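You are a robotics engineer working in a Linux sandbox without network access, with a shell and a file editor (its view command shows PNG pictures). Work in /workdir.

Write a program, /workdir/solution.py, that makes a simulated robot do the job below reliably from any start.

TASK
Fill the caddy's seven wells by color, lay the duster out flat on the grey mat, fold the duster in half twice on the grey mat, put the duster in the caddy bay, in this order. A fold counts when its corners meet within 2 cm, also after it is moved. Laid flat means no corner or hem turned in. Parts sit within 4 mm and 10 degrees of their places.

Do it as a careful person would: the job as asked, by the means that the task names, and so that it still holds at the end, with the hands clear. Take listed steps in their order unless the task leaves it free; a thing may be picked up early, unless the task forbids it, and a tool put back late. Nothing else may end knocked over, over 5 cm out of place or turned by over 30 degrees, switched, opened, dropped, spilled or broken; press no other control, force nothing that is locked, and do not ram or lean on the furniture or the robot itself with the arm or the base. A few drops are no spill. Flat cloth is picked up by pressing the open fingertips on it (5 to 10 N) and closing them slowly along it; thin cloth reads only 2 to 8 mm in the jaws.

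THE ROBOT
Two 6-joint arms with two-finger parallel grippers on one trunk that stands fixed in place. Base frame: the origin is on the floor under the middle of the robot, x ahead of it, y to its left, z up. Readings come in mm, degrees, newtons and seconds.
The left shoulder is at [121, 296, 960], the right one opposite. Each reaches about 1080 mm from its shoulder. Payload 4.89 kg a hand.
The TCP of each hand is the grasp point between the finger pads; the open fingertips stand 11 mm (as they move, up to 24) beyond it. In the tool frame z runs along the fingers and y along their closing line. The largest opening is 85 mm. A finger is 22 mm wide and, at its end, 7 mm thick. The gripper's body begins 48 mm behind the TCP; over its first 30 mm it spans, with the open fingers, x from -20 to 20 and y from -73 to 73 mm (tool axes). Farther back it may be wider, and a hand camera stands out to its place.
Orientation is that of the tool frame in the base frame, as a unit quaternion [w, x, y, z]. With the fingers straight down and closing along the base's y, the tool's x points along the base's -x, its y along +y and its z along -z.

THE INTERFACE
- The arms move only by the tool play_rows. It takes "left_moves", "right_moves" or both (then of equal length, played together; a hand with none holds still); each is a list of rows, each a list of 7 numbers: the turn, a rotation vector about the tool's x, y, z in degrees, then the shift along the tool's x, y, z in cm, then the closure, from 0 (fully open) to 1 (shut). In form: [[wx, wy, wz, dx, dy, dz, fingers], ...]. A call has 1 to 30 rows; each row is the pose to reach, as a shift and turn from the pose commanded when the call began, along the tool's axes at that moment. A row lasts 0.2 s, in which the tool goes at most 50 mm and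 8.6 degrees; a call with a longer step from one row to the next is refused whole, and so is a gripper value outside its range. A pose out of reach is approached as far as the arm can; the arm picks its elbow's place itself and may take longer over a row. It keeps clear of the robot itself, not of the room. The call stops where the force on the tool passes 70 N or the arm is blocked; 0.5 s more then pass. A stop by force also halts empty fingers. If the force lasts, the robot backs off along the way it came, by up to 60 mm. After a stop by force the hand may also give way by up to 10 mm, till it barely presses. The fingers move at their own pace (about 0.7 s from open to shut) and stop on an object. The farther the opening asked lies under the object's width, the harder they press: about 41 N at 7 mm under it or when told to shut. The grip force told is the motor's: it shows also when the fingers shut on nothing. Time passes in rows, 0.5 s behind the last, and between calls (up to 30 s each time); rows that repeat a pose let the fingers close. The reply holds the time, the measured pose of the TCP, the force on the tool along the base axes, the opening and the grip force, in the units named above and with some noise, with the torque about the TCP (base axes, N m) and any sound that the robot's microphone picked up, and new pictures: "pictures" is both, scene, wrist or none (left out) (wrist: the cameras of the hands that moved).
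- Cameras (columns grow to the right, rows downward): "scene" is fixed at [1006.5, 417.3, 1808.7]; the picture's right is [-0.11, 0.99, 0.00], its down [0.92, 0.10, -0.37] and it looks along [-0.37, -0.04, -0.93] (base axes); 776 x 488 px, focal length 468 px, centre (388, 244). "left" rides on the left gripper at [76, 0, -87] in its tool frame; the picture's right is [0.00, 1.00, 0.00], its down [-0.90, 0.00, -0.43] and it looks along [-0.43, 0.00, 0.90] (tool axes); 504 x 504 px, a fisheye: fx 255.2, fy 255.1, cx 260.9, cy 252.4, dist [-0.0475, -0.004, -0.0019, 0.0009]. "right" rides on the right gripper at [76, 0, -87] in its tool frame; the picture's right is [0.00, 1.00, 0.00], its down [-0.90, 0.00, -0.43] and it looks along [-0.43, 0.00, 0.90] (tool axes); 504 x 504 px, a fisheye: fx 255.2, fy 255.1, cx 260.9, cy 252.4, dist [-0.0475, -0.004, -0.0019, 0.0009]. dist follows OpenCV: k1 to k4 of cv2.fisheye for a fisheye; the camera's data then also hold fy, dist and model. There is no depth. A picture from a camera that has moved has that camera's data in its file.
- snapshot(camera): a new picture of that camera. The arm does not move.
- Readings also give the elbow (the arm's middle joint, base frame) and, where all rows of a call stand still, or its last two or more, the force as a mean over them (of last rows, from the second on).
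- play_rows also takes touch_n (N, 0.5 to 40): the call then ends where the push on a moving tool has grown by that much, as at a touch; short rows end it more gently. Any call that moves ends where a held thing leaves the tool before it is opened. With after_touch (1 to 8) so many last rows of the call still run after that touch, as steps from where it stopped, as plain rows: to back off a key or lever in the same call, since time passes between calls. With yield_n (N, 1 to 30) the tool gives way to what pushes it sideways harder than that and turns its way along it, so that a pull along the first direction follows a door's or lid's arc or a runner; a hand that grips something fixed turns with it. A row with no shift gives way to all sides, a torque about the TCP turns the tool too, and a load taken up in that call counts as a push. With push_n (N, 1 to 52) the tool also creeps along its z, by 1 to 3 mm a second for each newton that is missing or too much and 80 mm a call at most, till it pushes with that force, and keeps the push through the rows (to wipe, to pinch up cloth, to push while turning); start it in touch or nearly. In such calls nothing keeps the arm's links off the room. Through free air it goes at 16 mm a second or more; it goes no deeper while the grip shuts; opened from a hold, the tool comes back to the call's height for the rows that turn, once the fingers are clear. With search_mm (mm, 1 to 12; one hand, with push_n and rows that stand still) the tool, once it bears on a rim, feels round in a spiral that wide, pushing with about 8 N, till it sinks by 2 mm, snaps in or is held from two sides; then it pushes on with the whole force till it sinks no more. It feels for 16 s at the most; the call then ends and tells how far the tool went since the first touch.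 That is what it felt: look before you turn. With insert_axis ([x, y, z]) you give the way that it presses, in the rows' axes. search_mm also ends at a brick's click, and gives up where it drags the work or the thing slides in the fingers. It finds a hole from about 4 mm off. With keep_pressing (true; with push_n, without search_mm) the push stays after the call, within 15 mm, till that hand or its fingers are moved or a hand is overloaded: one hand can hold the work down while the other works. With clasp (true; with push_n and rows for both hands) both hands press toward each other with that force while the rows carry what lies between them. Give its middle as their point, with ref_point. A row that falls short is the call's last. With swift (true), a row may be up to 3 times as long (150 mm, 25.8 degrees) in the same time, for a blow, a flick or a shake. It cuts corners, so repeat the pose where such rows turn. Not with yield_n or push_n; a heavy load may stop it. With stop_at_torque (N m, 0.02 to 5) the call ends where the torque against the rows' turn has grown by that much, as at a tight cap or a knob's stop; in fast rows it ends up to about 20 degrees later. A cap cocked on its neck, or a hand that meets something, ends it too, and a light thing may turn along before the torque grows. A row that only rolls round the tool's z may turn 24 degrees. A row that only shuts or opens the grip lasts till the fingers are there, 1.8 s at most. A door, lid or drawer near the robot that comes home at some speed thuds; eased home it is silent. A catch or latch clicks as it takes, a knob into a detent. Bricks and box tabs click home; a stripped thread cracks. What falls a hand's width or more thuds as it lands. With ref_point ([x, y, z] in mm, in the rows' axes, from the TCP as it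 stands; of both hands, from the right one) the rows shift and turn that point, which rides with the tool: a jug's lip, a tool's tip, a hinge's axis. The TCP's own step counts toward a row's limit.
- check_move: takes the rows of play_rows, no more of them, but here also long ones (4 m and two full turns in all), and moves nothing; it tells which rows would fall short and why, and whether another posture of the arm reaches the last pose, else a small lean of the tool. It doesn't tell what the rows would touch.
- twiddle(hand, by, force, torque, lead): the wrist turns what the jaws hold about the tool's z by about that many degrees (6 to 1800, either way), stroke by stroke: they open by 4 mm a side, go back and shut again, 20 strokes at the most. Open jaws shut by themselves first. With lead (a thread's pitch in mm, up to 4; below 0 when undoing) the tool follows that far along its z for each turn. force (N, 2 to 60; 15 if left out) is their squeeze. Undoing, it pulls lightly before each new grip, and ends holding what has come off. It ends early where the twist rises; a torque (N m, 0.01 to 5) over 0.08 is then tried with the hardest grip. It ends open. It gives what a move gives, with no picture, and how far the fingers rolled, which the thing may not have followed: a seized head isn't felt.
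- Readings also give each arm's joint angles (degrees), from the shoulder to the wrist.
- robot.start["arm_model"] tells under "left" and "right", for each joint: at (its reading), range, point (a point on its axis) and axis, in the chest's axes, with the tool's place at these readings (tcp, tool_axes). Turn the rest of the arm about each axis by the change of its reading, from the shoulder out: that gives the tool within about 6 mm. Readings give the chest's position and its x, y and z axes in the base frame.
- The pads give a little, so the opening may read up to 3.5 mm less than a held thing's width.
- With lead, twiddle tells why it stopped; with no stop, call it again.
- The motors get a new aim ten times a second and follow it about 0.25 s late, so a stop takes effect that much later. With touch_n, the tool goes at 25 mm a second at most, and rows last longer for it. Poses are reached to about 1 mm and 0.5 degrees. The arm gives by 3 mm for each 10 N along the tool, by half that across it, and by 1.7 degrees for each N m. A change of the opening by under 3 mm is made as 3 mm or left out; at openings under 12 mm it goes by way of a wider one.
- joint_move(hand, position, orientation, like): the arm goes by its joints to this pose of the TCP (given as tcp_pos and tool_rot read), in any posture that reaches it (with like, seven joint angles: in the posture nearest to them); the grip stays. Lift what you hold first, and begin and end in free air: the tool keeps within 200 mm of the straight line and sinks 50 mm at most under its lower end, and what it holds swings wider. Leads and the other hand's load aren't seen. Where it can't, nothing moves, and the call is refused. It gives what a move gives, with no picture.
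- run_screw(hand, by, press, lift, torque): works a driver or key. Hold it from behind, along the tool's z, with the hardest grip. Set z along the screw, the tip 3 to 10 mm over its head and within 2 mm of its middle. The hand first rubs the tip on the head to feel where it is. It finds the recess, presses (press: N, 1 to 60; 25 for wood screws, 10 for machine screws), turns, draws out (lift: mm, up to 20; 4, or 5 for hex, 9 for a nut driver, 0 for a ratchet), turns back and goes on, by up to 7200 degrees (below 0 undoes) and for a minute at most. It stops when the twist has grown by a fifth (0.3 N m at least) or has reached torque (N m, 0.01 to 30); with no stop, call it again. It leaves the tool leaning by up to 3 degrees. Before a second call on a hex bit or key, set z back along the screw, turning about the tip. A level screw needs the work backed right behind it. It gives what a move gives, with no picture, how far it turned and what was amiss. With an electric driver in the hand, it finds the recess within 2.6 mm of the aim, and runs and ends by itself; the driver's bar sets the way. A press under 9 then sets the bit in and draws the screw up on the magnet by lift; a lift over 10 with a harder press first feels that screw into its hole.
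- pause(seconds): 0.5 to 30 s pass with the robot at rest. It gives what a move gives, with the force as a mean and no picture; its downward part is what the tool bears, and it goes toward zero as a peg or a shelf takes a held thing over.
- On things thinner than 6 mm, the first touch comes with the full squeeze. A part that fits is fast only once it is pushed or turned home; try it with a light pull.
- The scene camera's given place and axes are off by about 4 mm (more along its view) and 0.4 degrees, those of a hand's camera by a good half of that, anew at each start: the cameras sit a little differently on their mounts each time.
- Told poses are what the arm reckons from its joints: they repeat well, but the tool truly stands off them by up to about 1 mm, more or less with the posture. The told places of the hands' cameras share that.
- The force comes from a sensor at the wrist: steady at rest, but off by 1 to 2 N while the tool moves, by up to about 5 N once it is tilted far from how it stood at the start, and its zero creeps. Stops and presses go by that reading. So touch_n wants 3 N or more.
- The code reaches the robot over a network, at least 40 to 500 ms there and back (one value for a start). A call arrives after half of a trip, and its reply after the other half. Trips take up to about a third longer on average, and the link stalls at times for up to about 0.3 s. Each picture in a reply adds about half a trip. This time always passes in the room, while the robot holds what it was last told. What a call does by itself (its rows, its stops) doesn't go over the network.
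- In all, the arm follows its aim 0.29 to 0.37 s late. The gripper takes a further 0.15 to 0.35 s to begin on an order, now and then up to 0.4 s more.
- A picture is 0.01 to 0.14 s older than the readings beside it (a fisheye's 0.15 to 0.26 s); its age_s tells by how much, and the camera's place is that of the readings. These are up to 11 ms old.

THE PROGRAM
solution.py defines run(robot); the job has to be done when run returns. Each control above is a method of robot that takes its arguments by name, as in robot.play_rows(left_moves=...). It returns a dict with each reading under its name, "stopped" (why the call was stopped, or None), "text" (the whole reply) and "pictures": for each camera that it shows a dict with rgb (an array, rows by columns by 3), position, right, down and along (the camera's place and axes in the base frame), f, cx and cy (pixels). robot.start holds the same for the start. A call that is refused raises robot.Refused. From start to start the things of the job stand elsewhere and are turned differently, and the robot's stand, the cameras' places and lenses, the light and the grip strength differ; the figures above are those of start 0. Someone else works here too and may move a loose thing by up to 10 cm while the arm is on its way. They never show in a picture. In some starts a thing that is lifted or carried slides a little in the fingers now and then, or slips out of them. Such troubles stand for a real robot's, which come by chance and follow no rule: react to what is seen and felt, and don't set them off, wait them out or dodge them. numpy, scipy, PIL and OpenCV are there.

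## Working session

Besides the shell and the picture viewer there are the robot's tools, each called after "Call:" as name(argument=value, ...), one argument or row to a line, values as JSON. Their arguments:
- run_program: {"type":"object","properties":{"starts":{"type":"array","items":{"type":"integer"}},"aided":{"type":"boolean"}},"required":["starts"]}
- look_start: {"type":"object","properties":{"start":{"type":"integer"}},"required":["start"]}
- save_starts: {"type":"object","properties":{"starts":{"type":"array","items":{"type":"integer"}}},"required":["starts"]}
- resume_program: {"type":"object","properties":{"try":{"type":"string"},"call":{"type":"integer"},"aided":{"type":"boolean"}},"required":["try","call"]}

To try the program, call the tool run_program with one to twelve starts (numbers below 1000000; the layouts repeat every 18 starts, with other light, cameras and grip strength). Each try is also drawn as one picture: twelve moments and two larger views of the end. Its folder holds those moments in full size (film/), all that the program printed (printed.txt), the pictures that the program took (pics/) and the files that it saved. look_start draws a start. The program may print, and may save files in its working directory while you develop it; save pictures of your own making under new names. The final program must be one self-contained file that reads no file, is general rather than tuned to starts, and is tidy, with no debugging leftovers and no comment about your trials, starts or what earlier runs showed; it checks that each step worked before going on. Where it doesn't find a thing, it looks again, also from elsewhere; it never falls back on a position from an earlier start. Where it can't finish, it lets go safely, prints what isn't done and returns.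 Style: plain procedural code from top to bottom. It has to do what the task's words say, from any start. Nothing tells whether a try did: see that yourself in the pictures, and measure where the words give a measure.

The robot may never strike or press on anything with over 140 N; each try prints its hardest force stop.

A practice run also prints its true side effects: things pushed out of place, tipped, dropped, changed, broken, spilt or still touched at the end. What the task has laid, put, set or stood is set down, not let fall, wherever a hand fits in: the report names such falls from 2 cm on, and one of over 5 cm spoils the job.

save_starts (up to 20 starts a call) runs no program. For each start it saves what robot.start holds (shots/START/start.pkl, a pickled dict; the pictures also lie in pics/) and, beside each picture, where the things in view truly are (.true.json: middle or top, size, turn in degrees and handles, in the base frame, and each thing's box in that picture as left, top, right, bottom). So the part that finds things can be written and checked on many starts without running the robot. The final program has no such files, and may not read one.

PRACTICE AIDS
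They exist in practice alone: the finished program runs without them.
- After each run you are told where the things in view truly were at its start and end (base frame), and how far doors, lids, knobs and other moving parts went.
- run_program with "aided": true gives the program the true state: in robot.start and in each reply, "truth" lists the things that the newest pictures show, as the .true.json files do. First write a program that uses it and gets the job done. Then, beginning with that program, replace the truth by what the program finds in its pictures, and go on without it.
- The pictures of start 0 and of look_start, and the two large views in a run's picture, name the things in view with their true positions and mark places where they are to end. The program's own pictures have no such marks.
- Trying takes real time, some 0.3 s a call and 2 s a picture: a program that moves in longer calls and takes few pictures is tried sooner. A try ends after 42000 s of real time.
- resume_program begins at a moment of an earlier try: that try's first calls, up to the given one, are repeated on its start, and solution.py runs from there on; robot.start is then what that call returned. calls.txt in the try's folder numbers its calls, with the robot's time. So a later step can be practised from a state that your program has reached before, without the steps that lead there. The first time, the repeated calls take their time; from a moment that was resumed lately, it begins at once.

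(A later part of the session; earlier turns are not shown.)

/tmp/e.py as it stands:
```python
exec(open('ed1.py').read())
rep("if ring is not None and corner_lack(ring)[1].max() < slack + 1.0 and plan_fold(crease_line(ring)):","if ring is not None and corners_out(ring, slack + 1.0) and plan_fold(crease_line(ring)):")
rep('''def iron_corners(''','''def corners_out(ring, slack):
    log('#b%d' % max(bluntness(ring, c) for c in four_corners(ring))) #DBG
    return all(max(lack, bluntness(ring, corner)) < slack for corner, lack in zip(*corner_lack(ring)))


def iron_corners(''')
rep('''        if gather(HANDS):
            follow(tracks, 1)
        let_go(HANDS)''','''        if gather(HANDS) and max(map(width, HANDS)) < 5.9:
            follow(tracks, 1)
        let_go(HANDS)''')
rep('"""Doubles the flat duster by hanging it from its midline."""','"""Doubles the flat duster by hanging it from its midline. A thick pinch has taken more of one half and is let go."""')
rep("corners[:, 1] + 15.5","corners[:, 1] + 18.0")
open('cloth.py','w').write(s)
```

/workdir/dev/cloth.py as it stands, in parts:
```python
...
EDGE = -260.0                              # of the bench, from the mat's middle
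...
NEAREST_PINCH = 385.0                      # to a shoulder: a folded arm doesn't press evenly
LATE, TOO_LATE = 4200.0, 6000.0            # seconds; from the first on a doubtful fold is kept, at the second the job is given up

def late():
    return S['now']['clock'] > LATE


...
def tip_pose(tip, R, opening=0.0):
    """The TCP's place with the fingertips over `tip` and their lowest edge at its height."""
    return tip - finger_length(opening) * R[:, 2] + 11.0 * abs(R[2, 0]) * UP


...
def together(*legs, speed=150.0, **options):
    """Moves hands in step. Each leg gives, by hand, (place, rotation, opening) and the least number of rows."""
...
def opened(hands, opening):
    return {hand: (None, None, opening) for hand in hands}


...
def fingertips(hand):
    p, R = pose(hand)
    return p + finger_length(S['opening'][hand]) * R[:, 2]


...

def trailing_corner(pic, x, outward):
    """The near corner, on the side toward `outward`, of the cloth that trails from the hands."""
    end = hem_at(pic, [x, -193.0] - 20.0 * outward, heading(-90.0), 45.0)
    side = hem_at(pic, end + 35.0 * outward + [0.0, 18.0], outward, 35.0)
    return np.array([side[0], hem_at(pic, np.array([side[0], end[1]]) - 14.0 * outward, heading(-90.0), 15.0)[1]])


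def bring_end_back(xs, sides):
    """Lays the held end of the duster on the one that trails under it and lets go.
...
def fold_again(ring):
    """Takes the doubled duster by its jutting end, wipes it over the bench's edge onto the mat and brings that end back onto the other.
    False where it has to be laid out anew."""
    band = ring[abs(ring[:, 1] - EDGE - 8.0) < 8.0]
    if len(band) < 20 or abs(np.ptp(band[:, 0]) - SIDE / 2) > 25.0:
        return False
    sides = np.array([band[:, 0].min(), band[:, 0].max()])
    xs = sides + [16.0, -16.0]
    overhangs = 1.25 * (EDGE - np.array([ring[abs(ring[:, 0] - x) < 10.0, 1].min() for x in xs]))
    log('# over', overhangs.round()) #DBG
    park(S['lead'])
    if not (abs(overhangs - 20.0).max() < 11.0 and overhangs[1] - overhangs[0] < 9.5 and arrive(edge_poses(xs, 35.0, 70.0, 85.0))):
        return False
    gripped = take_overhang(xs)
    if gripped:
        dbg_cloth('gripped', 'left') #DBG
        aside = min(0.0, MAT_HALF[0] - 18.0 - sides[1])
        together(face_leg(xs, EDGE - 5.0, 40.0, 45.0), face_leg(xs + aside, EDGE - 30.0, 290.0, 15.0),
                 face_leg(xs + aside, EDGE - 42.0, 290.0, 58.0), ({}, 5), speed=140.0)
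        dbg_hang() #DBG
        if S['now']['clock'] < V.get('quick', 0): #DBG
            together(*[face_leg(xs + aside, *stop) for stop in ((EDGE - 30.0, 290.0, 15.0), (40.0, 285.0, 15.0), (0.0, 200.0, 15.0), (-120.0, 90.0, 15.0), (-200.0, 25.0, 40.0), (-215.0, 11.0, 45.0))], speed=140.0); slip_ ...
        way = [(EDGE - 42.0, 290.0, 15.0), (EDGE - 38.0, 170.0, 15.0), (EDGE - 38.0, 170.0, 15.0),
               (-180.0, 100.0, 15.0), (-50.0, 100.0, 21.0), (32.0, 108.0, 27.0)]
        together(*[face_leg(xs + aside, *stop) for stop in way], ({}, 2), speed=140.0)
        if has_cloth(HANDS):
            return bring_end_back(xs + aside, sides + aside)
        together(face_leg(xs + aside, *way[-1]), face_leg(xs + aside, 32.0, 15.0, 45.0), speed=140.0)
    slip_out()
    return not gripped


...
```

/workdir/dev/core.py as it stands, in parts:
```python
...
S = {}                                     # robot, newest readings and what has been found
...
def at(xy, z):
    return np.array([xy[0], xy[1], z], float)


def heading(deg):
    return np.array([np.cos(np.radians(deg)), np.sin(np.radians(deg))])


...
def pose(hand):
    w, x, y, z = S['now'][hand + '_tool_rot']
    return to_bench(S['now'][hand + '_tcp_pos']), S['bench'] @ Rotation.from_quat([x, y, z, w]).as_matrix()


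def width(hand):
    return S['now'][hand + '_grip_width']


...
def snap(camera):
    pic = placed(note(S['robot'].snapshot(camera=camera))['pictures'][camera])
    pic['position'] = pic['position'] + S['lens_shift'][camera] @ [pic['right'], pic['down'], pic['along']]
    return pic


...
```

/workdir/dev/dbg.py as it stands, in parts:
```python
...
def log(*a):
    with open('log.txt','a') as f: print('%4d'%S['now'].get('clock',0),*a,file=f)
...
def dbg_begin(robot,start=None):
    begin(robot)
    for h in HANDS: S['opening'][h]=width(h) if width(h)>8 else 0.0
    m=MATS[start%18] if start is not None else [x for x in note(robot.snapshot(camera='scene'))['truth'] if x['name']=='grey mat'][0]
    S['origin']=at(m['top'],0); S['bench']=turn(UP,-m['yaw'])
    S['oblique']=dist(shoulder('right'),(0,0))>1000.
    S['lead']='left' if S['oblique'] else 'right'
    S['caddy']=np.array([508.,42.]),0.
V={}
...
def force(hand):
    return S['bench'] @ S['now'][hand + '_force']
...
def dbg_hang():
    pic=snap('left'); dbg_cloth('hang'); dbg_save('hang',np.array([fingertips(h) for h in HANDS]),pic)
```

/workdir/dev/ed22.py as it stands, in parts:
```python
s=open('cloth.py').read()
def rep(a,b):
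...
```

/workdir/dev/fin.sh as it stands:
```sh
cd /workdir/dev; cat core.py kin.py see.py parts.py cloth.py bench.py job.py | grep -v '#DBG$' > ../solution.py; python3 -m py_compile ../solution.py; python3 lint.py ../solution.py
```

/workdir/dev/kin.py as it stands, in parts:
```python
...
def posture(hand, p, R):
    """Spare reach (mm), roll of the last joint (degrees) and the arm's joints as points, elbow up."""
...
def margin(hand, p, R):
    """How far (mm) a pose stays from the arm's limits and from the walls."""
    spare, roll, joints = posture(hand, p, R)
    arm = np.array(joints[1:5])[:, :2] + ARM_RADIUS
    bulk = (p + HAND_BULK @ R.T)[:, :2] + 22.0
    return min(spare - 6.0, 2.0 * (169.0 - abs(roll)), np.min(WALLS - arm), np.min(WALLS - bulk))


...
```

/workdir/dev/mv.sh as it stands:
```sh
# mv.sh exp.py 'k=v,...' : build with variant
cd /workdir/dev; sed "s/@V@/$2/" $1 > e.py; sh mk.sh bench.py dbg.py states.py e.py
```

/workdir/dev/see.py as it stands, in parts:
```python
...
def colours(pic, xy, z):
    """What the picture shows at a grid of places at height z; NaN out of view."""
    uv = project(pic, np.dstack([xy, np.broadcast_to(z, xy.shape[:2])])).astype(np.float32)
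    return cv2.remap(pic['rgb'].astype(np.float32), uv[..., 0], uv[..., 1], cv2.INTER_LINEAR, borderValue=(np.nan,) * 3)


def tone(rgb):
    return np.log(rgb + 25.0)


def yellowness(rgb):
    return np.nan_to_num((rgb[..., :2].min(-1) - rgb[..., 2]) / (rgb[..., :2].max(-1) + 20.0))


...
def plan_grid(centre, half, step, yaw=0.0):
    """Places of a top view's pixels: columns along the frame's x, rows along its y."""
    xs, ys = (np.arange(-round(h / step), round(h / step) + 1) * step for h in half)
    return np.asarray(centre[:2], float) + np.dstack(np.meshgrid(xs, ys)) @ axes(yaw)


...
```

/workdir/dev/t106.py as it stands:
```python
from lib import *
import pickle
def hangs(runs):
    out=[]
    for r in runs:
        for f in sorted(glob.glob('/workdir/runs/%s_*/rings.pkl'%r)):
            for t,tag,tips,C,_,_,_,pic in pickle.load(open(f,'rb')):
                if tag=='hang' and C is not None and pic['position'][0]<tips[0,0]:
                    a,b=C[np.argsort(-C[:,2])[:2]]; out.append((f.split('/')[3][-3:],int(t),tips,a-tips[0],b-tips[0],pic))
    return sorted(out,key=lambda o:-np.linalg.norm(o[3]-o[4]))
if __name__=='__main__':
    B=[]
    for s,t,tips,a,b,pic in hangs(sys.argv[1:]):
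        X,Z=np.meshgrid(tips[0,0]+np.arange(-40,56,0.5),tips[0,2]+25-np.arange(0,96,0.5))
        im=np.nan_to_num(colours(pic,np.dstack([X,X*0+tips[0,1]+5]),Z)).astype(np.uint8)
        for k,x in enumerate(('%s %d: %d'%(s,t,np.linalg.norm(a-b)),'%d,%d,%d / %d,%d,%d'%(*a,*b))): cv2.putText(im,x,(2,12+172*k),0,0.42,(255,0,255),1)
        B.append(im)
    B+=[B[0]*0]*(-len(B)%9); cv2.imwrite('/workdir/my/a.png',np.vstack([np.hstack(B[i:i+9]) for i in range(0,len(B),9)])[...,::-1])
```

View /workdir/my/a.png

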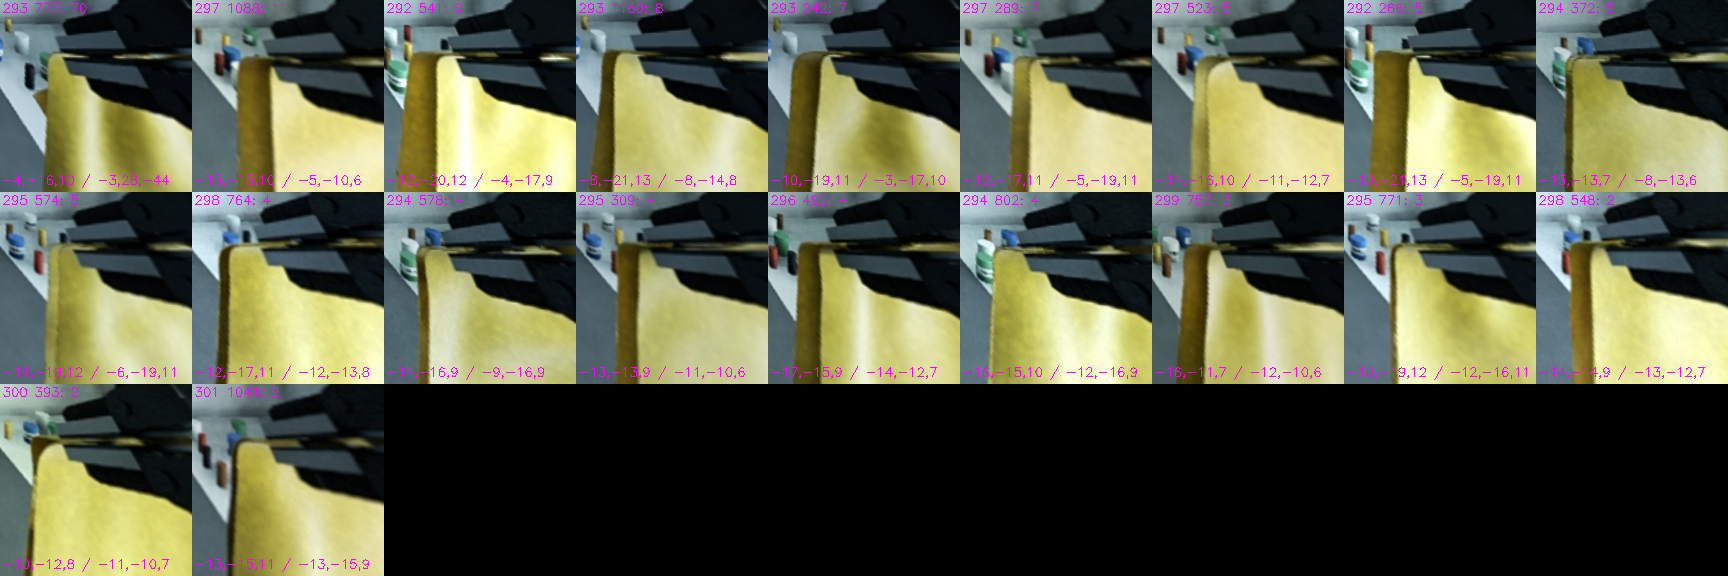

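```bash
cd /workdir/dev; W=900 python3 st.py 173; grep -n -B6 -A4 -i "force" ../runs/173_start301/log.txt | cut -c1-260
```

```text
292 D # bench [ 2.1 -0.5] 0.22 37 d 69 L4.1 99(4) #b5 F 49/p10 #e7.8 # over [20. 25.] SHORT SHORT # faces [2.4, 2.4] 2.8 52/p7 L3.1n 90(6) L2.6 100(7) #b9 F 50/p7 #e5.8 # over [17. 20.] SHORT SHORT # faces [2.0, 2.4] 2.8 51/p10 L3.5n 88(6) L3.0 87 L6.6 97(9) #i9 97(6) #b5 F 50/p32 #e7.2 # over [10. 22.] 50/p32 L3.8n SHORT 89(6) L2.1 99(17) #i16 97(19) L3.6 TROUBLE
293 D # bench [-0.5 0.4] -0.07 36 d 85 L4.5 99(6) #b7 F 52/p19 #e6.9 # over [24. 21.] SHORT SHORT # faces [2.4, 2.9] 2.8 52/p5 L3.2n 87 L2.1 97(9) #i9 97(7) #b5 F 48/p41 L4.2n SHORT 94(12) #i8 #i12 95(11) L5.3 99(6) #b5 F 49/p23 #e6.9 # over [14. 16.] SHORT # faces [1.6, 2.4] 2.8 # beyond 11.0 #e36.9 31 d 39 # rope 364 # stretch SHORT 37 L5.7 SHORT 89 L2.5 98(4) #b6 F 50/p13 #e6.1 # over [25. 17.] SHORT # faces [2.9, 1.9] 2.8 # beyond 6.5 #e46.0 TROUBLE
294 H # bench [0.6 0.5] -0.23 37 d d 73 L4.4 96(26) #i26 98(19) L3.2 SHORT 97(7) #b11 F 51/p13 #e5.0 # over [21. 20.] # faces [2.2, 1.9] 2.8 49/p14 L1.5 SHORT 100(6) #b3 F 51/p13 #e5.2 # over [23. 19.] # faces [1.9, 1.9] 2.8 47/p28 L1.2 97(11) #i11 98(5) #b4 F 52/p2 #e6.8 # over [22. 23.] # faces [1.9, 1.9] 2.8 # beyond 8.5 #e5.9 26/a9 #e5.5 P26/a9 # fold seen 0.0 21.5 s7.0>3.0 B27/a5 # bay [154. 158. 156. 154.] [-80.19 -76.25] [80.52 83.18] #e6.1 #DONE
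295 H # bench [-0.1 0.3] -0.04 34 d 56 L3.7 SHORT 93(8) L2.2 99(5) #b4 F 51/p3 #e6.3 # over [16. 16.] # faces [2.0, 2.0] 2.8 49/p46 L1.0 94(5) L4.3 97(7) #b5 F 50/p4 #e6.3 # over [24. 21.] # faces [2.0, 2.0] 2.8 48/p8 L1.3 98(5) #b6 F 50/p12 #e6.6 # over [21. 19.] # faces [2.0, 2.0] 2.8 # beyond 10.5 #e6.3 27/a11 #e6.0 P27/a11 # fold seen -1.0 21.5 s4.0>4.0 B26/a7 # bay [155. 159. 154. 156.] [-82.8 -77.64] [78.73 81.41] #e6.5 #DONE
296 D # bench [-3.4 1.6] -0.5 32 d 63 L7.5 SHORT 73 L2.5 98(4) #b5 F 49/p19 #e62.6 49/p19 L3.1n SHORT 91(11) L1.9 SHORT 99(4) #b3 F 49/p17 #e7.9 # over [22. 19.] SHORT # faces [2.6, 1.9] 2.8 51/p24 L3.4n 88 L17.6n 79 L20.2n 76 L23.2n SHORT 67 d 43 # rope 386 # stretch SHORT 38 L7.7 SHORT 64 L4.0 SHORT 97(9) #i9 97(7) #b5 F 51/p14 #e56.0 51/p14 L3.2n SHORT 82 L3.3 TROUBLE
297 H # bench [0.6 0.2] -0.02 34 d 68 L2.9 SHORT 99(5) #b2 F 51/p10 #e6.1 # over [12. 17.] # faces [2.0, 2.3] 2.8 50/p18 L1.1 98(7) #b3 F 52/p22 #e6.0 # over [18. 20.] # faces [2.9, 2.3] 2.8 50/p27 L0.9 49 L4.2 57 L1.7 99(13) #i13 97(12) L3.1 SHORT 100(10) #i10 99(5) #b3 F 49/p23 #e6.0 # over [12. 15.] # faces [2.0, 2.3] 2.8 # beyond 12.5 #e38.2 TROUBLE
298 H # bench [-0.4 0.1] 0.05 34 d 49 L6.4 SHORT 43 L6.4 SHORT SHORT 89 L1.9 96(10) #i10 98(6) L2.3 90(12) L4.4 98(6) #b5 F 49/p7 #e5.4 # over [19. 20.] # faces [1.9, 1.9] 2.8 48/p48 L1.2 98(9) #i9 99(5) #b3 F 51/p10 #e5.1 # over [22. 18.] # faces [1.9, 1.9] 2.8 # beyond 2.0 #e6.4 26/a11 #e6.5 P26/a11 # fold seen 0.0 21.5 s2.7>2.7 B26/a9 # bay [153. 160. 161. 155.] [-82.16 -79.85] [82.49 88.3 ] #e6.5 #DONE
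299 D # bench [0.3 0.8] -0.15 37 d 56 L6.4 SHORT 74 L5.1 SHORT 75 L6.6 89(11) L5.5 SHORT 82 L22.3n 80 d 54 # rope 370 # stretch SHORT 40 L9.8 SHORT 75 L3.9 97(11) #i11 98(6) #b6 F 49/p5 #e6.2 # over [21. 20.] SHORT SHORT # faces [2.5, 2.1] 2.8 # beyond 0.5 #e6.2 27/a11 #e7.6 P27/a11 # fold seen -0.5 21.5 s4.4>4.0 B27/a11 # bay [157. 156. 161. 157.] [-80.03 -78.27] [81.88 85.01] #e7.2 #DONE
300 H # bench [-1.3 -0.9] 0.19 36 d 78 L2.1 100(5) #b3 F 50/p6 L1.0 SHORT 100(5) #b5 F 50/p5 #e7.1 # over [23. 19.] # faces [2.0, 2.0] 2.8 47/p26 L0.8 SHORT 100(14) #i9 #i14 98(14) L3.4 SHORT 90(9) L2.6 98(11) #i11 96(10) L5.1 91(17) L2.6 98(8) #b8 F 51/p22 L0.7 SHORT 100(14) #i14 100(6) #b6 F 50/p12 #e5.4 # over [20. 21.] # faces [2.0, 9.5] 2.8 50/p14 TROUBLE
301 D # bench [-0.5 -0. ] 0.19 35 d 75 L7.9 SHORT 80 L6.8 SHORT 82 L12.3 SHORT 68 L7.6 SHORT 95(16) #i8 #i16 #i12 97(8) #b5 F 53/p37 L3.4n 50/p30 L3.7 57/p66 L2.7 95(9) #i9 95(9) L5.1 96(5) #b3 F 50/p8 #e6.3 # over [19. 18.] SHORT SHORT # faces [2.0, 2.7] 2.8 # beyond 9.0 #e6.3 25/a13 #e7.1 P25/a13 # fold seen 0.0 21.5 s3.6>3.2 B26/a9 # bay [156. 161. 159. 154.] [-81.83 -84.43] [81.17 81.2 ] #e6.3 #DONE
302 H # bench [2. 0.3] -0.13 34 d SHORT d 70 L3.1 SHORT 95(15) #i8 #i15 97(7) L4.9 97(12) #i12 98(10) L3.5 97(5) L3.6 91(5) L3.8 97(6) #b3 F 51/p8 #e6.0 # over [13. 24.] 51/p8 L1.2 55 L2.9 69 L3.4 95(10) #i10 95(6) L2.7 95(5) L3.7 95(6) L5.0 TROUBLE
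305 D # bench [-3.1 0.8] -0.02 35 d 62 L6.7 SHORT 84 L6.4 SHORT 50 L10.7 SHORT 71 L9.4n SHORT 29 d 27 # rope 231 d 38 # rope 344 # stretch SHORT 43 L7.6 SHORT 68 L10.3n SHORT 59 L12.0n 59 L14.4n 58 d 46 # rope 344 # stretch SHORT 35 d 28 # rope 277 d 37 # rope 314 d 38 # rope 316 # stretch SHORT 48 L11.7n 53 L6.5 SHORT 80 L3.1 SHORT 88 L7.1 SHORT TROUBLE
11-  65   gathered [(7.4, 6.5)] 
12-  83 TRUE survey (-51,-228,-1) (192,-139,1) (128,44,1) (-158,-3,1) top 34.0 open 0.75 pairs 249 all 375 w 45.2 0.0
13-  83 lay 7.9 [ 189. -139.] [117.  57.] [-1. -0.] True
14-  94   corner left [116.58  57.13] [5.03 1.2 ]
15-  97   corner right [ 189.35 -139.45] [3.1  1.86]
16- 111   gathered [(7.7, 2.0), (6.9, 4.1)] 
17: 119 SHORT [ 206.6  -95.4 1038.2] [1.8, 1.7, 1.4] stopped in row 3 (left hand): the force on the tool changed by as much []
18- 119   taut 176.0 2.0 2.0
19- 139 TRUE survey (184,-100,6) (-50,-149,10) (-33,38,1) (129,138,10) top 30.0 open 0.8 pairs 239 all 338 w 44.9 45.2
20- 139 lay 6.8 [181. -98.] [126. 139.] [-1. -0.] True
21- 151   corner left [126.08 139.47] [2.58 2.24]
22- 154   corner right [180.64 -98.48] [2.72 1.56]
23- 169   gathered [(6.0, 5.3), (8.4, 5.6)] 
24: 178 SHORT [ 209.4 -117.5 1038.2] [2.5, 3.3, 0.5] stopped in row 6 (left hand): the force on the tool changed by as much []
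25- 178   taut 225.0 1.5 2.0
26- 197   ironed [([4.0, -0.0, 6.0], 86.0), ([3.0, -1.0, 4.0], 86.0)] 
27- 211   ironed [([3.0, -0.0, 4.0], 85.2), ([3.0, -1.0, 5.0], 85.2)] 
28- 231 TRUE survey (-126,-162,4) (168,-153,1) (99,99,8) (-97,110,1) top 34.0 open 0.82 pairs 273 all 372 w 85.2 85.2
29- 231 lay 12.3 [ 166. -152.] [105.  96.] [-1. -0.] True
30- 242   corner left [105.33  96.05] [-4.23  4.49]
31- 244   corner right [ 165.91 -151.86] [ 1.77 -1.02]
32- 260   gathered [(7.2, 8.8), (7.6, 6.0)] 
33: 269 SHORT [ 209.3 -117.1 1037.7] [2.7, 4.2, 0.6] stopped in row 5 (left hand): the force on the tool changed by as much []
34- 269   taut 226.0 2.4 2.0
35- 288   ironed [([4.0, 0.0, 6.0], 85.7), ([1.0, 0.0, 4.0], 85.7)] 
36- 302   ironed [([3.0, -1.0, 6.0], 86.4), ([1.0, -0.0, 4.0], 85.2)] 
37- 321 TRUE survey (141,-67,4) (-88,-116,18) (-114,42,24) (38,154,1) top 32.0 open 0.68 pairs 235 all 297 w 85.2 85.2
38- 321 lay 7.6 [139. -67.] [ 38. 151.] [-1. -0.] True
39- 332   corner left [ 37.87 150.79] [-0.02  1.31]
40- 334   corner right [138.56 -66.63] [2.   1.03]
41- 349   gathered [(7.4, 8.0), (9.0, 4.4)] 
42: 359 SHORT [ 209.7 -126.2 1038.5] [1.9, 3.2, 0.7] stopped in row 8 (right hand): the force on the tool changed by as muc []
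43- 359   taut 241.0 2.0 2.0
44- 381   ironed [([2.0, -1.0, 5.0], 86.0), ([2.0, -1.0, 5.0], 86.0)] 
45- 396   ironed [([3.0, -1.0, 4.0], 86.0), ([3.0, -2.0, 5.0], 85.7)] 
46- 417 TRUE survey (-124,-194,1) (159,-126,1) (74,154,9) (-186,64,1) top 17.0 open 0.95 pairs 291 all 401 w 85.2 84.8
--
84- 756   taut 261.0 2.0 1.5
85- 775   ironed [([3.0, -0.0, 4.0], 85.7), ([2.0, -1.0, 4.0], 85.2)] 
86- 789   ironed [([5.0, -1.0, 5.0], 86.0), ([3.0, -0.0, 5.0], 85.2)] 
87- 809 TRUE survey (167,-158,3) (-124,-203,3) (-178,67,1) (103,121,1) top 18.0 open 0.95 pairs 286 all 411 w 85.2 85.2
88- 809 flat? 0.935 [299. 279. 280. 294.] [9.1 7.  3.2 1.7] 6.3
89- 816 #i9
90: 824   ironed [([0.0, -1.0, 1.0], 17.7)] stopped in row 1 (left hand): the force on the tool passed its limit at 82 N (the readings are from after the stop); the commanded pose is now the measured one
91- 835 TRUE survey (167,-158,2) (-124,-203,3) (-178,67,1) (103,121,1) top 18.0 open 0.95 pairs 286 all 411 w 85.2 85.2
92- 835 flat? 0.935 [299. 279. 280. 294.] [9.3 7.  3.3 1.7] 6.2
93- 835 lay 5.1 [ 165. -158.] [103. 120.] [-1. -0.] True
94- 847   corner left [102.6  120.03] [ 0.95 -0.26]
```

```bash
cd /workdir/runs; grep -H "passed its limit" 1[3-7]*/log.txt | cut -c1-200; grep -c "#i" 1[4-7]*/log.txt | awk -F: '{s+=$2}END{print s}'; awk '$2>805 && $2<832' 173_start301/calls.txt; sed -n 1,95p ../dev/kin.py
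```

```text
137_start152/log.txt: 370 SHORT stopped in row 7 (left hand): the force on the tool passed its limit a []
155_start207/log.txt: 442 SHORT stopped in row 6 (left hand): the force on the tool passed its limit a []
155_start207/log.txt: 777 SHORT stopped in row 6 (left hand): the force on the tool passed its limit a []
173_start301/log.txt: 824   ironed [([0.0, -1.0, 1.0], 17.7)] stopped in row 1 (left hand): the force on the tool passed its limit at 82 N (the readings are from after the stop); the commanded pose is
111
282 806.7 s play_rows
283 809.8 s play_rows
284 810.3 s snapshot
285 816.2 s play_rows
286 818.5 s play_rows
287 820.6 s play_rows
288 823.1 s play_rows
289 824.2 s play_rows
290 826.3 s play_rows
291 827.8 s play_rows
292 829.5 s play_rows
293 831.0 s play_rows


def read_arms(start):
    """Link lengths of both arms, from the arm model."""
    arms = {}
    for hand, model in start['arm_model'].items():
        pts = np.array(model['point']) + start['chest position']
        n = np.array(model['axis'][1])
        flat = lambda v: np.linalg.norm(v - (v @ n) * n)
        along = np.array(model['axis'][5])
        tool_z = np.array(model['axis'][6])
        wrist = pts[5] + ((pts[6] - pts[5]) @ along) * along
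        arms[hand] = dict(base=pts[0], side=(wrist - pts[0]) @ n, upper=flat(pts[3] - pts[1]), fore=flat(pts[4] - pts[3]),
                          neck=flat(wrist - pts[4]), hand=abs((np.array(model['tcp']) + start['chest position'] - wrist) @ tool_z))
    return arms


def posture(hand, p, R):
    """Spare reach (mm), roll of the last joint (degrees) and the arm's joints as points, elbow up."""
    arm = S['arms'][hand]
    base = to_bench(arm['base'])
    wrist = p - arm['hand'] * R[:, 2]
    d = wrist - base
    phi = np.arctan2(d[1], d[0]) - np.arcsin(np.clip(arm['side'] / np.hypot(d[0], d[1]), -1, 1))
    out, n = np.array([np.cos(phi), np.sin(phi), 0.0]), np.array([-np.sin(phi), np.cos(phi), 0.0])
    u = unit(np.cross(R[:, 2], n))
    e = wrist - arm['neck'] * u - base
    r, h = e @ out, e[2]
    span = np.hypot(r, h)
    a, b = arm['upper'], arm['fore']
    rise = np.arctan2(h, r) + np.arccos(np.clip((a * a + span * span - b * b) / (2 * a * span), -1, 1))
    elbow = base + a * (np.cos(rise) * out + np.sin(rise) * UP)
    roll = np.degrees(np.arctan2(R[:, 1] @ -u, R[:, 0] @ -u))
    return a + b - span, roll, [base, elbow, base + r * out + h * UP, wrist - arm['neck'] * u, wrist, p]


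def travel(hand, p, R, opening=None, speed=240.0):
    """To a pose through free air, round the arm's own shoulder, rolling the way that the last joint allows."""
    p0, R0 = pose(hand)
    r0, r1 = posture(hand, p0, R0)[1], posture(hand, p, R)[1]
    outward = lambda q, z: at(q - S['arms'][hand]['hand'] * z - shoulder(hand), 0.0)
    nearest = min(380.0, *(np.linalg.norm(outward(q, Q[:, 2])) for q, Q in ((p0, R0), (p, R))))
    n = int(max(abs(r1 - r0) / 24.0, dist(p, p0) / 144.0)) + 1
    stops = []
    for t in np.arange(1, n) / n:
        q, z = p0 + t * (p - p0), unit(R0[:, 2] + t * (R[:, 2] - R0[:, 2]))
        q += max(nearest - np.linalg.norm(outward(q, z)), 0.0) * unit(outward(q, z))
        y = unit(np.cross(z, [1.0, 0.0, 0.0]))
        Q = np.column_stack([np.cross(y, z), y, z])
        stops.append((q, Q @ turn(UP, posture(hand, q, Q)[1] - r0 - t * (r1 - r0)), opening))
    return move(hand, *stops, (p, R, opening), speed=speed)


def margin(hand, p, R):
    """How far (mm) a pose stays from the arm's limits and from the walls."""
    spare, roll, joints = posture(hand, p, R)
    arm = np.array(joints[1:5])[:, :2] + ARM_RADIUS
    bulk = (p + HAND_BULK @ R.T)[:, :2] + 22.0
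    return min(spare - 6.0, 2.0 * (169.0 - abs(roll)), np.min(WALLS - arm), np.min(WALLS - bulk))


def shoulder(hand):
    return to_bench(S['arms'][hand]['base'])


def park(hand, wider=0.0):
    """Draws a hand back from the bench, out of the other's way and of the scene camera's view."""
    yaw = wider + (130.0 if hand == 'left' else 90.0)
    p = at(shoulder(hand)[:2] + 420.0 * heading(yaw), 1050.0)
    if np.linalg.norm(pose(hand)[0] - p) > 20.0:
        travel(hand, p, tool_rot(yaw))


def look(hand):
    move(hand, (None, None, None, 1))
    return snap(hand)


def look_from(hand, spot, height, opening=None):
    """A picture of the hand's camera from about this place, the camera above the fingers."""
    ahead = bearing(spot[:2] - shoulder(hand)[:2])
    side = 1.0 if posture(hand, *pose(hand))[1] > -90.0 else -1.0
    options = []
    for short in (0.0, 60.0, 120.0, 200.0):
        for tilt in (12.0, 24.0):
            for yaw in ahead + np.arange(-90.0, 91.0, 10.0):
                R = reach_rot(yaw, tilt)
                p = at(spot[:2] - (0.25 * (height - TABLE) + short) * heading(yaw), height) - R @ LENS
                roll = posture(hand, p, R)[1]
                if margin(hand, p, R) > 0:
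                    options.append((short + tilt + abs(yaw - ahead) / 3 + 40 * (roll * side < 0), p, R))
    if not options:
        raise Trouble('a place on the bench is out of sight')
    travel(hand, *min(options, key=lambda o: o[0])[1:], opening)
    return look(hand)
```

```bash
cd /workdir/dev; cat > t107.py <<'E'
from t106 import *
def gap(pic,tip):
    x,z=np.moveaxis(plan_grid((tip[0]-11.0,tip[2]-28.0),(29.0,6.0),0.5),2,0)
    face=np.nan_to_num(colours(pic,np.dstack([x,np.full_like(x,tip[1]+5.0)]),z))
    yellow=yellowness(face).mean(0); start=np.argmax(yellow>0.5*np.percentile(yellow,75))
    bend=abs(ndimage.gaussian_filter(tone(face[...,:2].mean(2)),(3.0,2.0),order=(0,2)))
    return x[0]-tip[0],start,np.median(ndimage.maximum_filter1d(bend,3,axis=1),axis=0),np.median(bend[:,start+6:]),face
B=[]
for s,t,tips,a,b,pic in hangs(['172','173']):
    x,st,e,g,face=gap(pic,tips[0])
    print(s,t,int(np.linalg.norm(a-b)),'true %d %d'%(a[0],b[0]),'hem',x[st],'grain %.1f'%(g*1e4),[int(1e4*e[st+2*k:].max(initial=0)) for k in (4,8,12,14,16,18,20,22,24,26,28)])
E
python3 t107.py
```

```text
293 777 70 true -4 -3 hem -19.0 grain 18.5 [94, 57, 57, 57, 57, 57, 57, 57, 57, 57, 57]
281 488 24 true -16 7 hem -23.0 grain 19.1 [488, 488, 488, 488, 488, 488, 488, 488, 443, 296, 167]
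281 486 24 true -16 6 hem -23.0 grain 20.7 [487, 487, 487, 487, 487, 487, 487, 487, 427, 317, 317]
281 491 24 true -15 7 hem -21.0 grain 22.1 [422, 422, 422, 422, 422, 422, 422, 422, 360, 324, 32]
297 1088 11 true -15 -5 hem -17.0 grain 16.7 [427, 427, 427, 427, 365, 365, 83, 36, 36, 36, 36]
292 541 9 true -12 -4 hem -30.0 grain 14.7 [548, 548, 548, 548, 469, 469, 33, 33, 33, 33, 33]
293 1160 8 true -8 -8 hem -28.0 grain 9.5 [595, 523, 48, 48, 48, 48, 48, 48, 48, 48, 48]
293 242 7 true -10 -3 hem -29.0 grain 18.3 [574, 574, 574, 487, 396, 37, 37, 37, 37, 37, 37]
297 289 7 true -12 -5 hem -13.5 grain 12.0 [314, 314, 69, 26, 26, 26, 26, 26, 26, 26, 26]
297 523 5 true -14 -11 hem -19.5 grain 7.9 [123, 89, 39, 39, 39, 39, 39, 39, 39, 39, 39]
292 266 5 true -10 -5 hem -25.0 grain 15.6 [532, 532, 532, 532, 532, 462, 151, 52, 52, 52, 52]
294 372 5 true -13 -8 hem -25.000000000000004 grain 11.2 [379, 64, 64, 64, 64, 64, 64, 64, 64, 64, 64]
295 574 5 true -11 -6 hem -16.0 grain 10.3 [115, 24, 24, 24, 24, 24, 24, 24, 24, 22, 19]
298 764 4 true -12 -12 hem -26.0 grain 11.0 [483, 79, 29, 29, 29, 29, 29, 29, 29, 29, 29]
294 578 4 true -14 -9 hem -23.0 grain 12.1 [439, 159, 70, 70, 70, 70, 70, 70, 70, 70, 70]
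295 309 4 true -13 -11 hem -19.5 grain 11.5 [491, 491, 419, 74, 24, 24, 24, 24, 24, 24, 24]
296 492 4 true -17 -14 hem -25.0 grain 14.7 [517, 517, 450, 285, 56, 56, 56, 56, 56, 56, 56]
294 802 4 true -16 -12 hem -24.0 grain 13.3 [89, 89, 89, 89, 89, 89, 89, 89, 89, 89, 89]
299 757 3 true -16 -12 hem -24.5 grain 18.1 [643, 643, 529, 519, 44, 44, 44, 44, 44, 44, 44]
295 771 3 true -10 -12 hem -16.5 grain 10.4 [385, 25, 25, 25, 25, 25, 25, 25, 25, 25, 25]
298 548 2 true -14 -13 hem -23.0 grain 12.5 [449, 449, 414, 86, 23, 23, 23, 23, 23, 23, 23]
300 393 2 true -10 -11 hem -24.0 grain 8.8 [127, 31, 31, 31, 31, 31, 31, 31, 31, 31, 31]
301 1041 2 true -13 -13 hem -19.5 grain 11.0 [312, 52, 52, 52, 52, 52, 52, 52, 52, 52, 52]
```

```bash
cd /workdir/dev; python3 - <<'E'
s=open('cloth.py').read()
a=s.index("        dbg_hang() #DBG\n"); b=s.index("        way = [(EDGE - 42.0, 290.0, 15.0), (EDGE - 38.0")
s=s[:a]+"""        even = late() or not layer_short(snap('left'), fingertips('left'))
        dbg_hang() #DBG
"""+s[b:]
s=s.replace("return bring_end_back(xs + aside, sides + aside)","return bring_end_back(xs + aside, sides + aside) and even")
s=s.replace('''def trailing_corner(''','''def layer_short(pic, tip):
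    """Whether the under layer of the doubled duster, which hangs from these fingertips, ends well inside the other one's hem."""
    x, z = np.moveaxis(plan_grid(tip[[0, 2]] - [11.0, 28.0], (29.0, 6.0), 0.5), 2, 0)
    face = np.nan_to_num(colours(pic, np.dstack([x, np.full_like(x, tip[1] + 5.0)]), z))
    yellow = yellowness(face).mean(0)
    hem = x[0, np.argmax(yellow > 0.5 * np.percentile(yellow, 75))]
    bend = abs(ndimage.gaussian_filter(tone(face[..., :2].mean(2)), (3.0, 2.0), order=(0, 2)))
    sharpness = np.median(ndimage.maximum_filter1d(bend, 3), axis=0)
    log('#h%d' % (x[0][sharpness > 0.012].max(initial=hem) - hem)) #DBG
    return bool(np.any(sharpness[x[0] > hem + 20.0] > 0.012))


def trailing_corner(''')
open('cloth.py','w').write(s)
E
cat > t108.py <<'E'
from t106 import *
print([(s,int(np.linalg.norm(a-b)),layer_short(pic,tips[0])) for s,t,tips,a,b,pic in hangs(sys.argv[1:])])
E
python3 t108.py 172 173 | tr '\n' ' '
cat > probe3.py <<'E'

def run(robot):
    dbg_begin(robot,@V@)
    globals()['log']=print
    hand='left'; S['opening'][hand]=14.0
    show=lambda t:print(t,pose(hand)[0].round(1),fingertips(hand).round(1),width(hand),force(hand).round(1),S['now']['left_joint angles'],S['now']['left_elbow'],S['now']['stopped'])
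    show('start'); p,R=pose(hand); print(R.round(2),margin(hand,p,R),posture(hand,p,R)[:2]); print(robot.start['text'][:500])
    outward=heading(-45+10); outward=R[:2,1]*np.sign(R[:2,1]@(fingertips(hand)[:2]-[-8,-43])); held=fingertips(hand)[:2]-7*outward
    z=fingertips(hand)[2]-11*abs(R[2,0])
    together(*[({hand:(tip_pose(at(held+o/2*outward,z),R,o),R,o)},1) for o in np.linspace(18,58,11)],({},2),push_n=6.0); show('end'); print(S['now']['text'][:600])
E
sh mv.sh probe3.py 301
```

```text
#h2 #h40 #h40 #h27 #h19 #h19 #h9 #h17 #h11 #h6 #h20 #h6 #h1 #h7 #h8 #h13 #h14 #h1 #h15 #h5 #h13 #h4 #h5 [('293', 70, False), ('281', 24, True), ('281', 24, True), ('281', 24, True), ('297', 11, False), ('292', 9, False), ('293', 8, False), ('293', 7, False), ('297', 7, False), ('297', 5, False), ('292', 5, False), ('294', 5, False), ('295', 5, False), ('298', 4, False), ('294', 4, False), ('295', 4, False), ('296', 4, False), ('294', 4, False), ('299', 3, False), ('295', 3, False), ('298', 2, False), ('300', 2, False), ('301', 2, False)] 
```

Call:
resume_program(
  try="173_start301",
  call=288,
  aided=true,
)

```text
start 301: the program ran to its end; ended at 824 s after 1 calls; force stops 1, the hardest at 82 N; side effects: tu cloth is still touched; picture: runs/174_start301/film.png
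truly, at the start (base frame, mm): paint pot middle [918.0, 485.0, 746.0], turned 63.0 degrees; paint pot middle [1021.0, 385.0, 746.0], turned 161.0 degrees; paint pot middle [913.0, 379.0, 746.0], turned 136.0 degrees; wax stick middle [815.0, 363.0, 745.0], turned -50.0 degrees; wax stick middle [863.0, 449.0, 745.0], turned 92.0 degrees; wax stick middle [769.0, 385.0, 745.0], turned -51.0 degrees; wax stick middle [809.0, 424.0, 745.0], turned -178.0 degrees; duster middle [693.0, 235.0, 735.0], its own corners [[622.0, 258.0, 721.0], [614.0, 168.0, 720.0], [805.0, 282.0, 722.0], [725.0, 358.0, 722.0]], 35% lying open; grey mat top [582.0, 547.0, 722.0], turned -45.0 degrees; caddy bay top [862.0, 108.0, 726.0], turned -45.0 degrees
truly, at the end (base frame, mm): paint pot middle [918.0, 485.0, 746.0], turned 63.0 degrees; paint pot middle [1021.0, 385.0, 746.0], turned 161.0 degrees; paint pot middle [913.0, 379.0, 746.0], turned 136.0 degrees; wax stick middle [815.0, 363.0, 745.0], turned -50.0 degrees; wax stick middle [863.0, 449.0, 745.0], turned 92.0 degrees; wax stick middle [769.0, 385.0, 745.0], turned -51.0 degrees; wax stick middle [809.0, 424.0, 745.0], turned -178.0 degrees; duster middle [549.0, 521.0, 724.0], its own corners [[588.0, 317.0, 725.0], [351.0, 492.0, 725.0], [504.0, 720.0, 723.0], [741.0, 559.0, 723.0]], 95% lying open; grey mat top [582.0, 547.0, 722.0], turned -45.0 degrees; caddy bay top [862.0, 108.0, 726.0], turned -45.0 degrees; touch-up caddy middle [906.0, 152.0, 738.0], turned -45.0 degrees
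start [ 135.4 -140.2  747.1] [ 135.4 -140.2  723.7] 14.8 [ 0.7 -1.   3.5] [-7.4, 29.7, 0.0, 120.4, 150.2, 90.0, 2.3] [270.0, 440.0, 1329.1] None
[[-0.58 -0.82  0.  ]
 [-0.82  0.58  0.  ]
 [ 0.    0.   -1.  ]] 333.503984556265 (410.24329848267064, 2.2480077218675096)
clock: 823.1
left_tcp_pos: [578.6, 352.1, 747.1]
left_tool_rot: [0.0, -0.084, 0.996, 0.0]
left_force: [-0.2, -1.2, 3.5]
left_mean force: [-0.46, -0.92, 3.89]
left_torque: [0.16, -0.02, 0.01]
left_grip_width: 14.8
left_finger_force: 0.3
left_joint angles: [-7.4, 29.7, 0.0, 120.4, 150.2, 90.0, 2.3]
left_elbow: [270.0, 440.0, 1329.1]
right_tcp_pos: [357.2, -124.6, 1047.9]
right_tool_rot: [0.0, -0.382, 0.924, 0.002]
right_force: [-0.7, -0.3, 1.3]
right_mean force: [-0.4, -0.14, 1.19]
right_torque: [
end [ 135.3 -140.8  747.1] [ 135.2 -140.9  728.2] 17.7 [ 0.2 -1.5  1.2] [-7.4, 29.7, 0.0, 120.4, 149.8, 89.9, 2.3] [270.0, 440.0, 1329.1] stopped in row 1 (left hand): the force on the tool passed its limit at 82 N (the readings are from after the stop); the commanded pose is now the measured one
clock: 824.2
left_tcp_pos: [578.1, 351.8, 747.1]
left_tool_rot: [-0.003, -0.085, 0.996, -0.001]
left_force: [-0.9, -1.2, 1.2]
left_torque: [0.21, -0.02, 0.0]
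left_grip_width: 17.7
left_finger_force: 0.0
left_joint angles: [-7.4, 29.7, 0.0, 120.4, 149.8, 89.9, 2.3]
left_elbow: [270.0, 440.0, 1329.1]
right_tcp_pos: [357.4, -124.5, 1047.9]
right_tool_rot: [0.0, -0.382, 0.924, 0.002]
right_force: [-0.5, -0.2, 1.3]
right_torque: [0.05, -0.06, -0.03]
right_grip_width: 85.2
right_finger_force: 0.0
right_joint angles: [26.0, -11.6, 0.0, 114.3, 102.7, 89.7, -18.8]
right_elbow: [-20.0, -451.0, 1375.9]
l
```

```bash
cd /workdir/dev; cat > probe3.py <<'E'

def run(robot):
    dbg_begin(robot,@V@)
    globals()['log']=print
    hand='left'; S['opening'][hand]=14.0
    show=lambda t:print(t,pose(hand)[0].round(1),width(hand),force(hand).round(1),(S['now']['stopped'] or '')[:85])
    p,R=pose(hand)
    outward=R[:2,1]*np.sign(R[:2,1]@(fingertips(hand)[:2]-[-8,-43])); held=fingertips(hand)[:2]-7*outward
    together((opened([hand],14.0),8)); show('still')
    together((opened([hand],14.0),8),push_n=6.0); show('push')
    z=fingertips(hand)[2]-11*abs(R[2,0])
    together(*[({hand:(tip_pose(at(held+o/2*outward,z),R,o),R,o)},1) for o in np.linspace(18,58,11)],({},2),push_n=6.0); show('end')
E
sh mv.sh probe3.py 301
```

```text
(no output)
```

Call:
resume_program(
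  try="173_start301",
  call=288,
)

```text
start 301: the program ran to its end; ended at 831 s after 3 calls; force stops 1, the hardest at 82 N; side effects: tu cloth is still touched; picture: runs/175_start301/film.png
truly, at the start (base frame, mm): paint pot middle [918.0, 485.0, 746.0], turned 63.0 degrees; paint pot middle [1021.0, 385.0, 746.0], turned 161.0 degrees; paint pot middle [913.0, 379.0, 746.0], turned 136.0 degrees; wax stick middle [815.0, 363.0, 745.0], turned -50.0 degrees; wax stick middle [863.0, 449.0, 745.0], turned 92.0 degrees; wax stick middle [769.0, 385.0, 745.0], turned -51.0 degrees; wax stick middle [809.0, 424.0, 745.0], turned -178.0 degrees; duster middle [693.0, 235.0, 735.0], its own corners [[622.0, 258.0, 721.0], [614.0, 168.0, 720.0], [805.0, 282.0, 722.0], [725.0, 358.0, 722.0]], 35% lying open; grey mat top [582.0, 547.0, 722.0], turned -45.0 degrees; caddy bay top [862.0, 108.0, 726.0], turned -45.0 degrees
truly, at the end (base frame, mm): paint pot middle [918.0, 485.0, 746.0], turned 63.0 degrees; paint pot middle [1021.0, 385.0, 746.0], turned 161.0 degrees; paint pot middle [913.0, 379.0, 746.0], turned 136.0 degrees; wax stick middle [815.0, 363.0, 745.0], turned -50.0 degrees; wax stick middle [863.0, 449.0, 745.0], turned 92.0 degrees; wax stick middle [769.0, 385.0, 745.0], turned -51.0 degrees; wax stick middle [809.0, 424.0, 745.0], turned -178.0 degrees; duster middle [549.0, 520.0, 724.0], its own corners [[589.0, 313.0, 723.0], [351.0, 491.0, 725.0], [504.0, 720.0, 723.0], [741.0, 559.0, 723.0]], 95% lying open; grey mat top [582.0, 547.0, 722.0], turned -45.0 degrees; caddy bay top [862.0, 108.0, 726.0], turned -45.0 degrees; touch-up caddy middle [906.0, 152.0, 738.0], turned -45.0 degrees
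SHORT [ 135.4 -140.8  747. ] [-0.9, -1.0, 0.0] stopped in row 1 (left hand): the force on the tool passed its limit a []
still [ 135.4 -140.8  747. ] 14.5 [ 0.1 -1.3  0. ] stopped in row 1 (left hand): the force on the tool passed its limit at 82 N (the rea
push [ 135.4 -140.9  747.3] 14.5 [ 0.8 -0.3  0.9] 
end [ 152.9 -151.9  741.3] 59.7 [-1.3  0.2  6.3]
```

```bash
cd /workdir/dev; python3 - <<'E'
s=open('cloth.py').read()
s=s.replace("LATE, TOO_LATE = 4200.0, 6000.0 ","LATE, TOO_LATE = 6200.0, 8000.0 ")
s=s.replace('''    """Takes the doubled duster by its jutting end, wipes it over the bench's edge onto the mat and brings that end back onto the other.
    False where it has to be laid out anew."""''','''    """Takes the doubled duster by its jutting end, looks at its underside, wipes it over the bench's edge onto the mat
    and brings that end back onto the other. False where it has to be laid out anew."""''')
open('cloth.py','w').write(s)
E
sh fin.sh | grep -v "arity play"; cp ../solution.py final_3.txt; diff final_2.txt final_3.txt; grep -c "DBG\|log(\|dbg_\|truth" ../solution.py; grep -n "log(" ../solution.py
```

```text
unused []
1792 lines, longest 145
843c843
< LATE, TOO_LATE = 4200.0, 6000.0            # seconds; from the first on a doubtful fold is kept, at the second the job is given up
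---
> LATE, TOO_LATE = 6200.0, 8000.0            # seconds; from the first on a doubtful fold is kept, at the second the job is given up
1562a1563,1573
> def layer_short(pic, tip):
>     """Whether the under layer of the doubled duster, which hangs from these fingertips, ends well inside the other one's hem."""
>     x, z = np.moveaxis(plan_grid(tip[[0, 2]] - [11.0, 28.0], (29.0, 6.0), 0.5), 2, 0)
>     face = np.nan_to_num(colours(pic, np.dstack([x, np.full_like(x, tip[1] + 5.0)]), z))
>     yellow = yellowness(face).mean(0)
>     hem = x[0, np.argmax(yellow > 0.5 * np.percentile(yellow, 75))]
>     bend = abs(ndimage.gaussian_filter(tone(face[..., :2].mean(2)), (3.0, 2.0), order=(0, 2)))
>     sharpness = np.median(ndimage.maximum_filter1d(bend, 3), axis=0)
>     return bool(np.any(sharpness[x[0] > hem + 20.0] > 0.012))
> 
> 
1586,1587c1597,1598
<     """Takes the doubled duster by its jutting end, wipes it over the bench's edge onto the mat and brings that end back onto the other.
<     False where it has to be laid out anew."""
---
>     """Takes the doubled duster by its jutting end, looks at its underside, wipes it over the bench's edge onto the mat
>     and brings that end back onto the other. False where it has to be laid out anew."""
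1600c1611,1614
<         way = [(EDGE - 30.0, 290.0, 15.0), (EDGE - 42.0, 290.0, 15.0), (EDGE - 38.0, 170.0, 15.0), (EDGE - 38.0, 170.0, 15.0),
---
>         together(face_leg(xs, EDGE - 5.0, 40.0, 45.0), face_leg(xs + aside, EDGE - 30.0, 290.0, 15.0),
>                  face_leg(xs + aside, EDGE - 42.0, 290.0, 58.0), ({}, 5), speed=140.0)
>         even = late() or not layer_short(snap('left'), fingertips('left'))
>         way = [(EDGE - 42.0, 290.0, 15.0), (EDGE - 38.0, 170.0, 15.0), (EDGE - 38.0, 170.0, 15.0),
1602c1616
<         together(face_leg(xs, EDGE - 5.0, 40.0, 45.0), *[face_leg(xs + aside, *stop) for stop in way], ({}, 2), speed=140.0)
---
>         together(*[face_leg(xs + aside, *stop) for stop in way], ({}, 2), speed=140.0)
1604c1618
<             return bring_end_back(xs + aside, sides + aside)
---
>             return bring_end_back(xs + aside, sides + aside) and even
1
270:    return np.log(rgb + 25.0)
```

```bash
cd /workdir/dev; cat > t109.py <<'E'
import glob,re,numpy as np
cs=lambda l:np.array(eval(','.join(re.findall(r'\([-\d,]+\)',l))))
for pat in ('15[5-9]','16[0-7]','173'):
  rows=[]
  for f in sorted(glob.glob('/workdir/runs/%s*/log.txt'%pat)):
    L=open(f).read().split('\n')
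    for i,l in enumerate(L):
        if 'TRUE gripped' in l:
            b=[x for x in L[i:i+6] if 'TRUE back' in x]
            if b:
                C=cs(l); o=np.argsort(C[:,1])[2:]; B=cs(b[0]); rows.append((int(np.linalg.norm(C[o[0]]-C[o[1]])),int(np.linalg.norm(B[o[0]]-B[o[1]]))))
  print(pat,len(rows),np.mean(rows,0).round(1),sorted(rows) if len(rows)<30 else '')
E
python3 t109.py
```

```text
15[5-9] 50 [11.7 11.4] 
16[0-7] 30 [8.6 7. ] 
173 8 [ 8.6 18.5] [(1, 1), (4, 6), (4, 9), (4, 87), (9, 7), (10, 7), (12, 15), (25, 16)]
```

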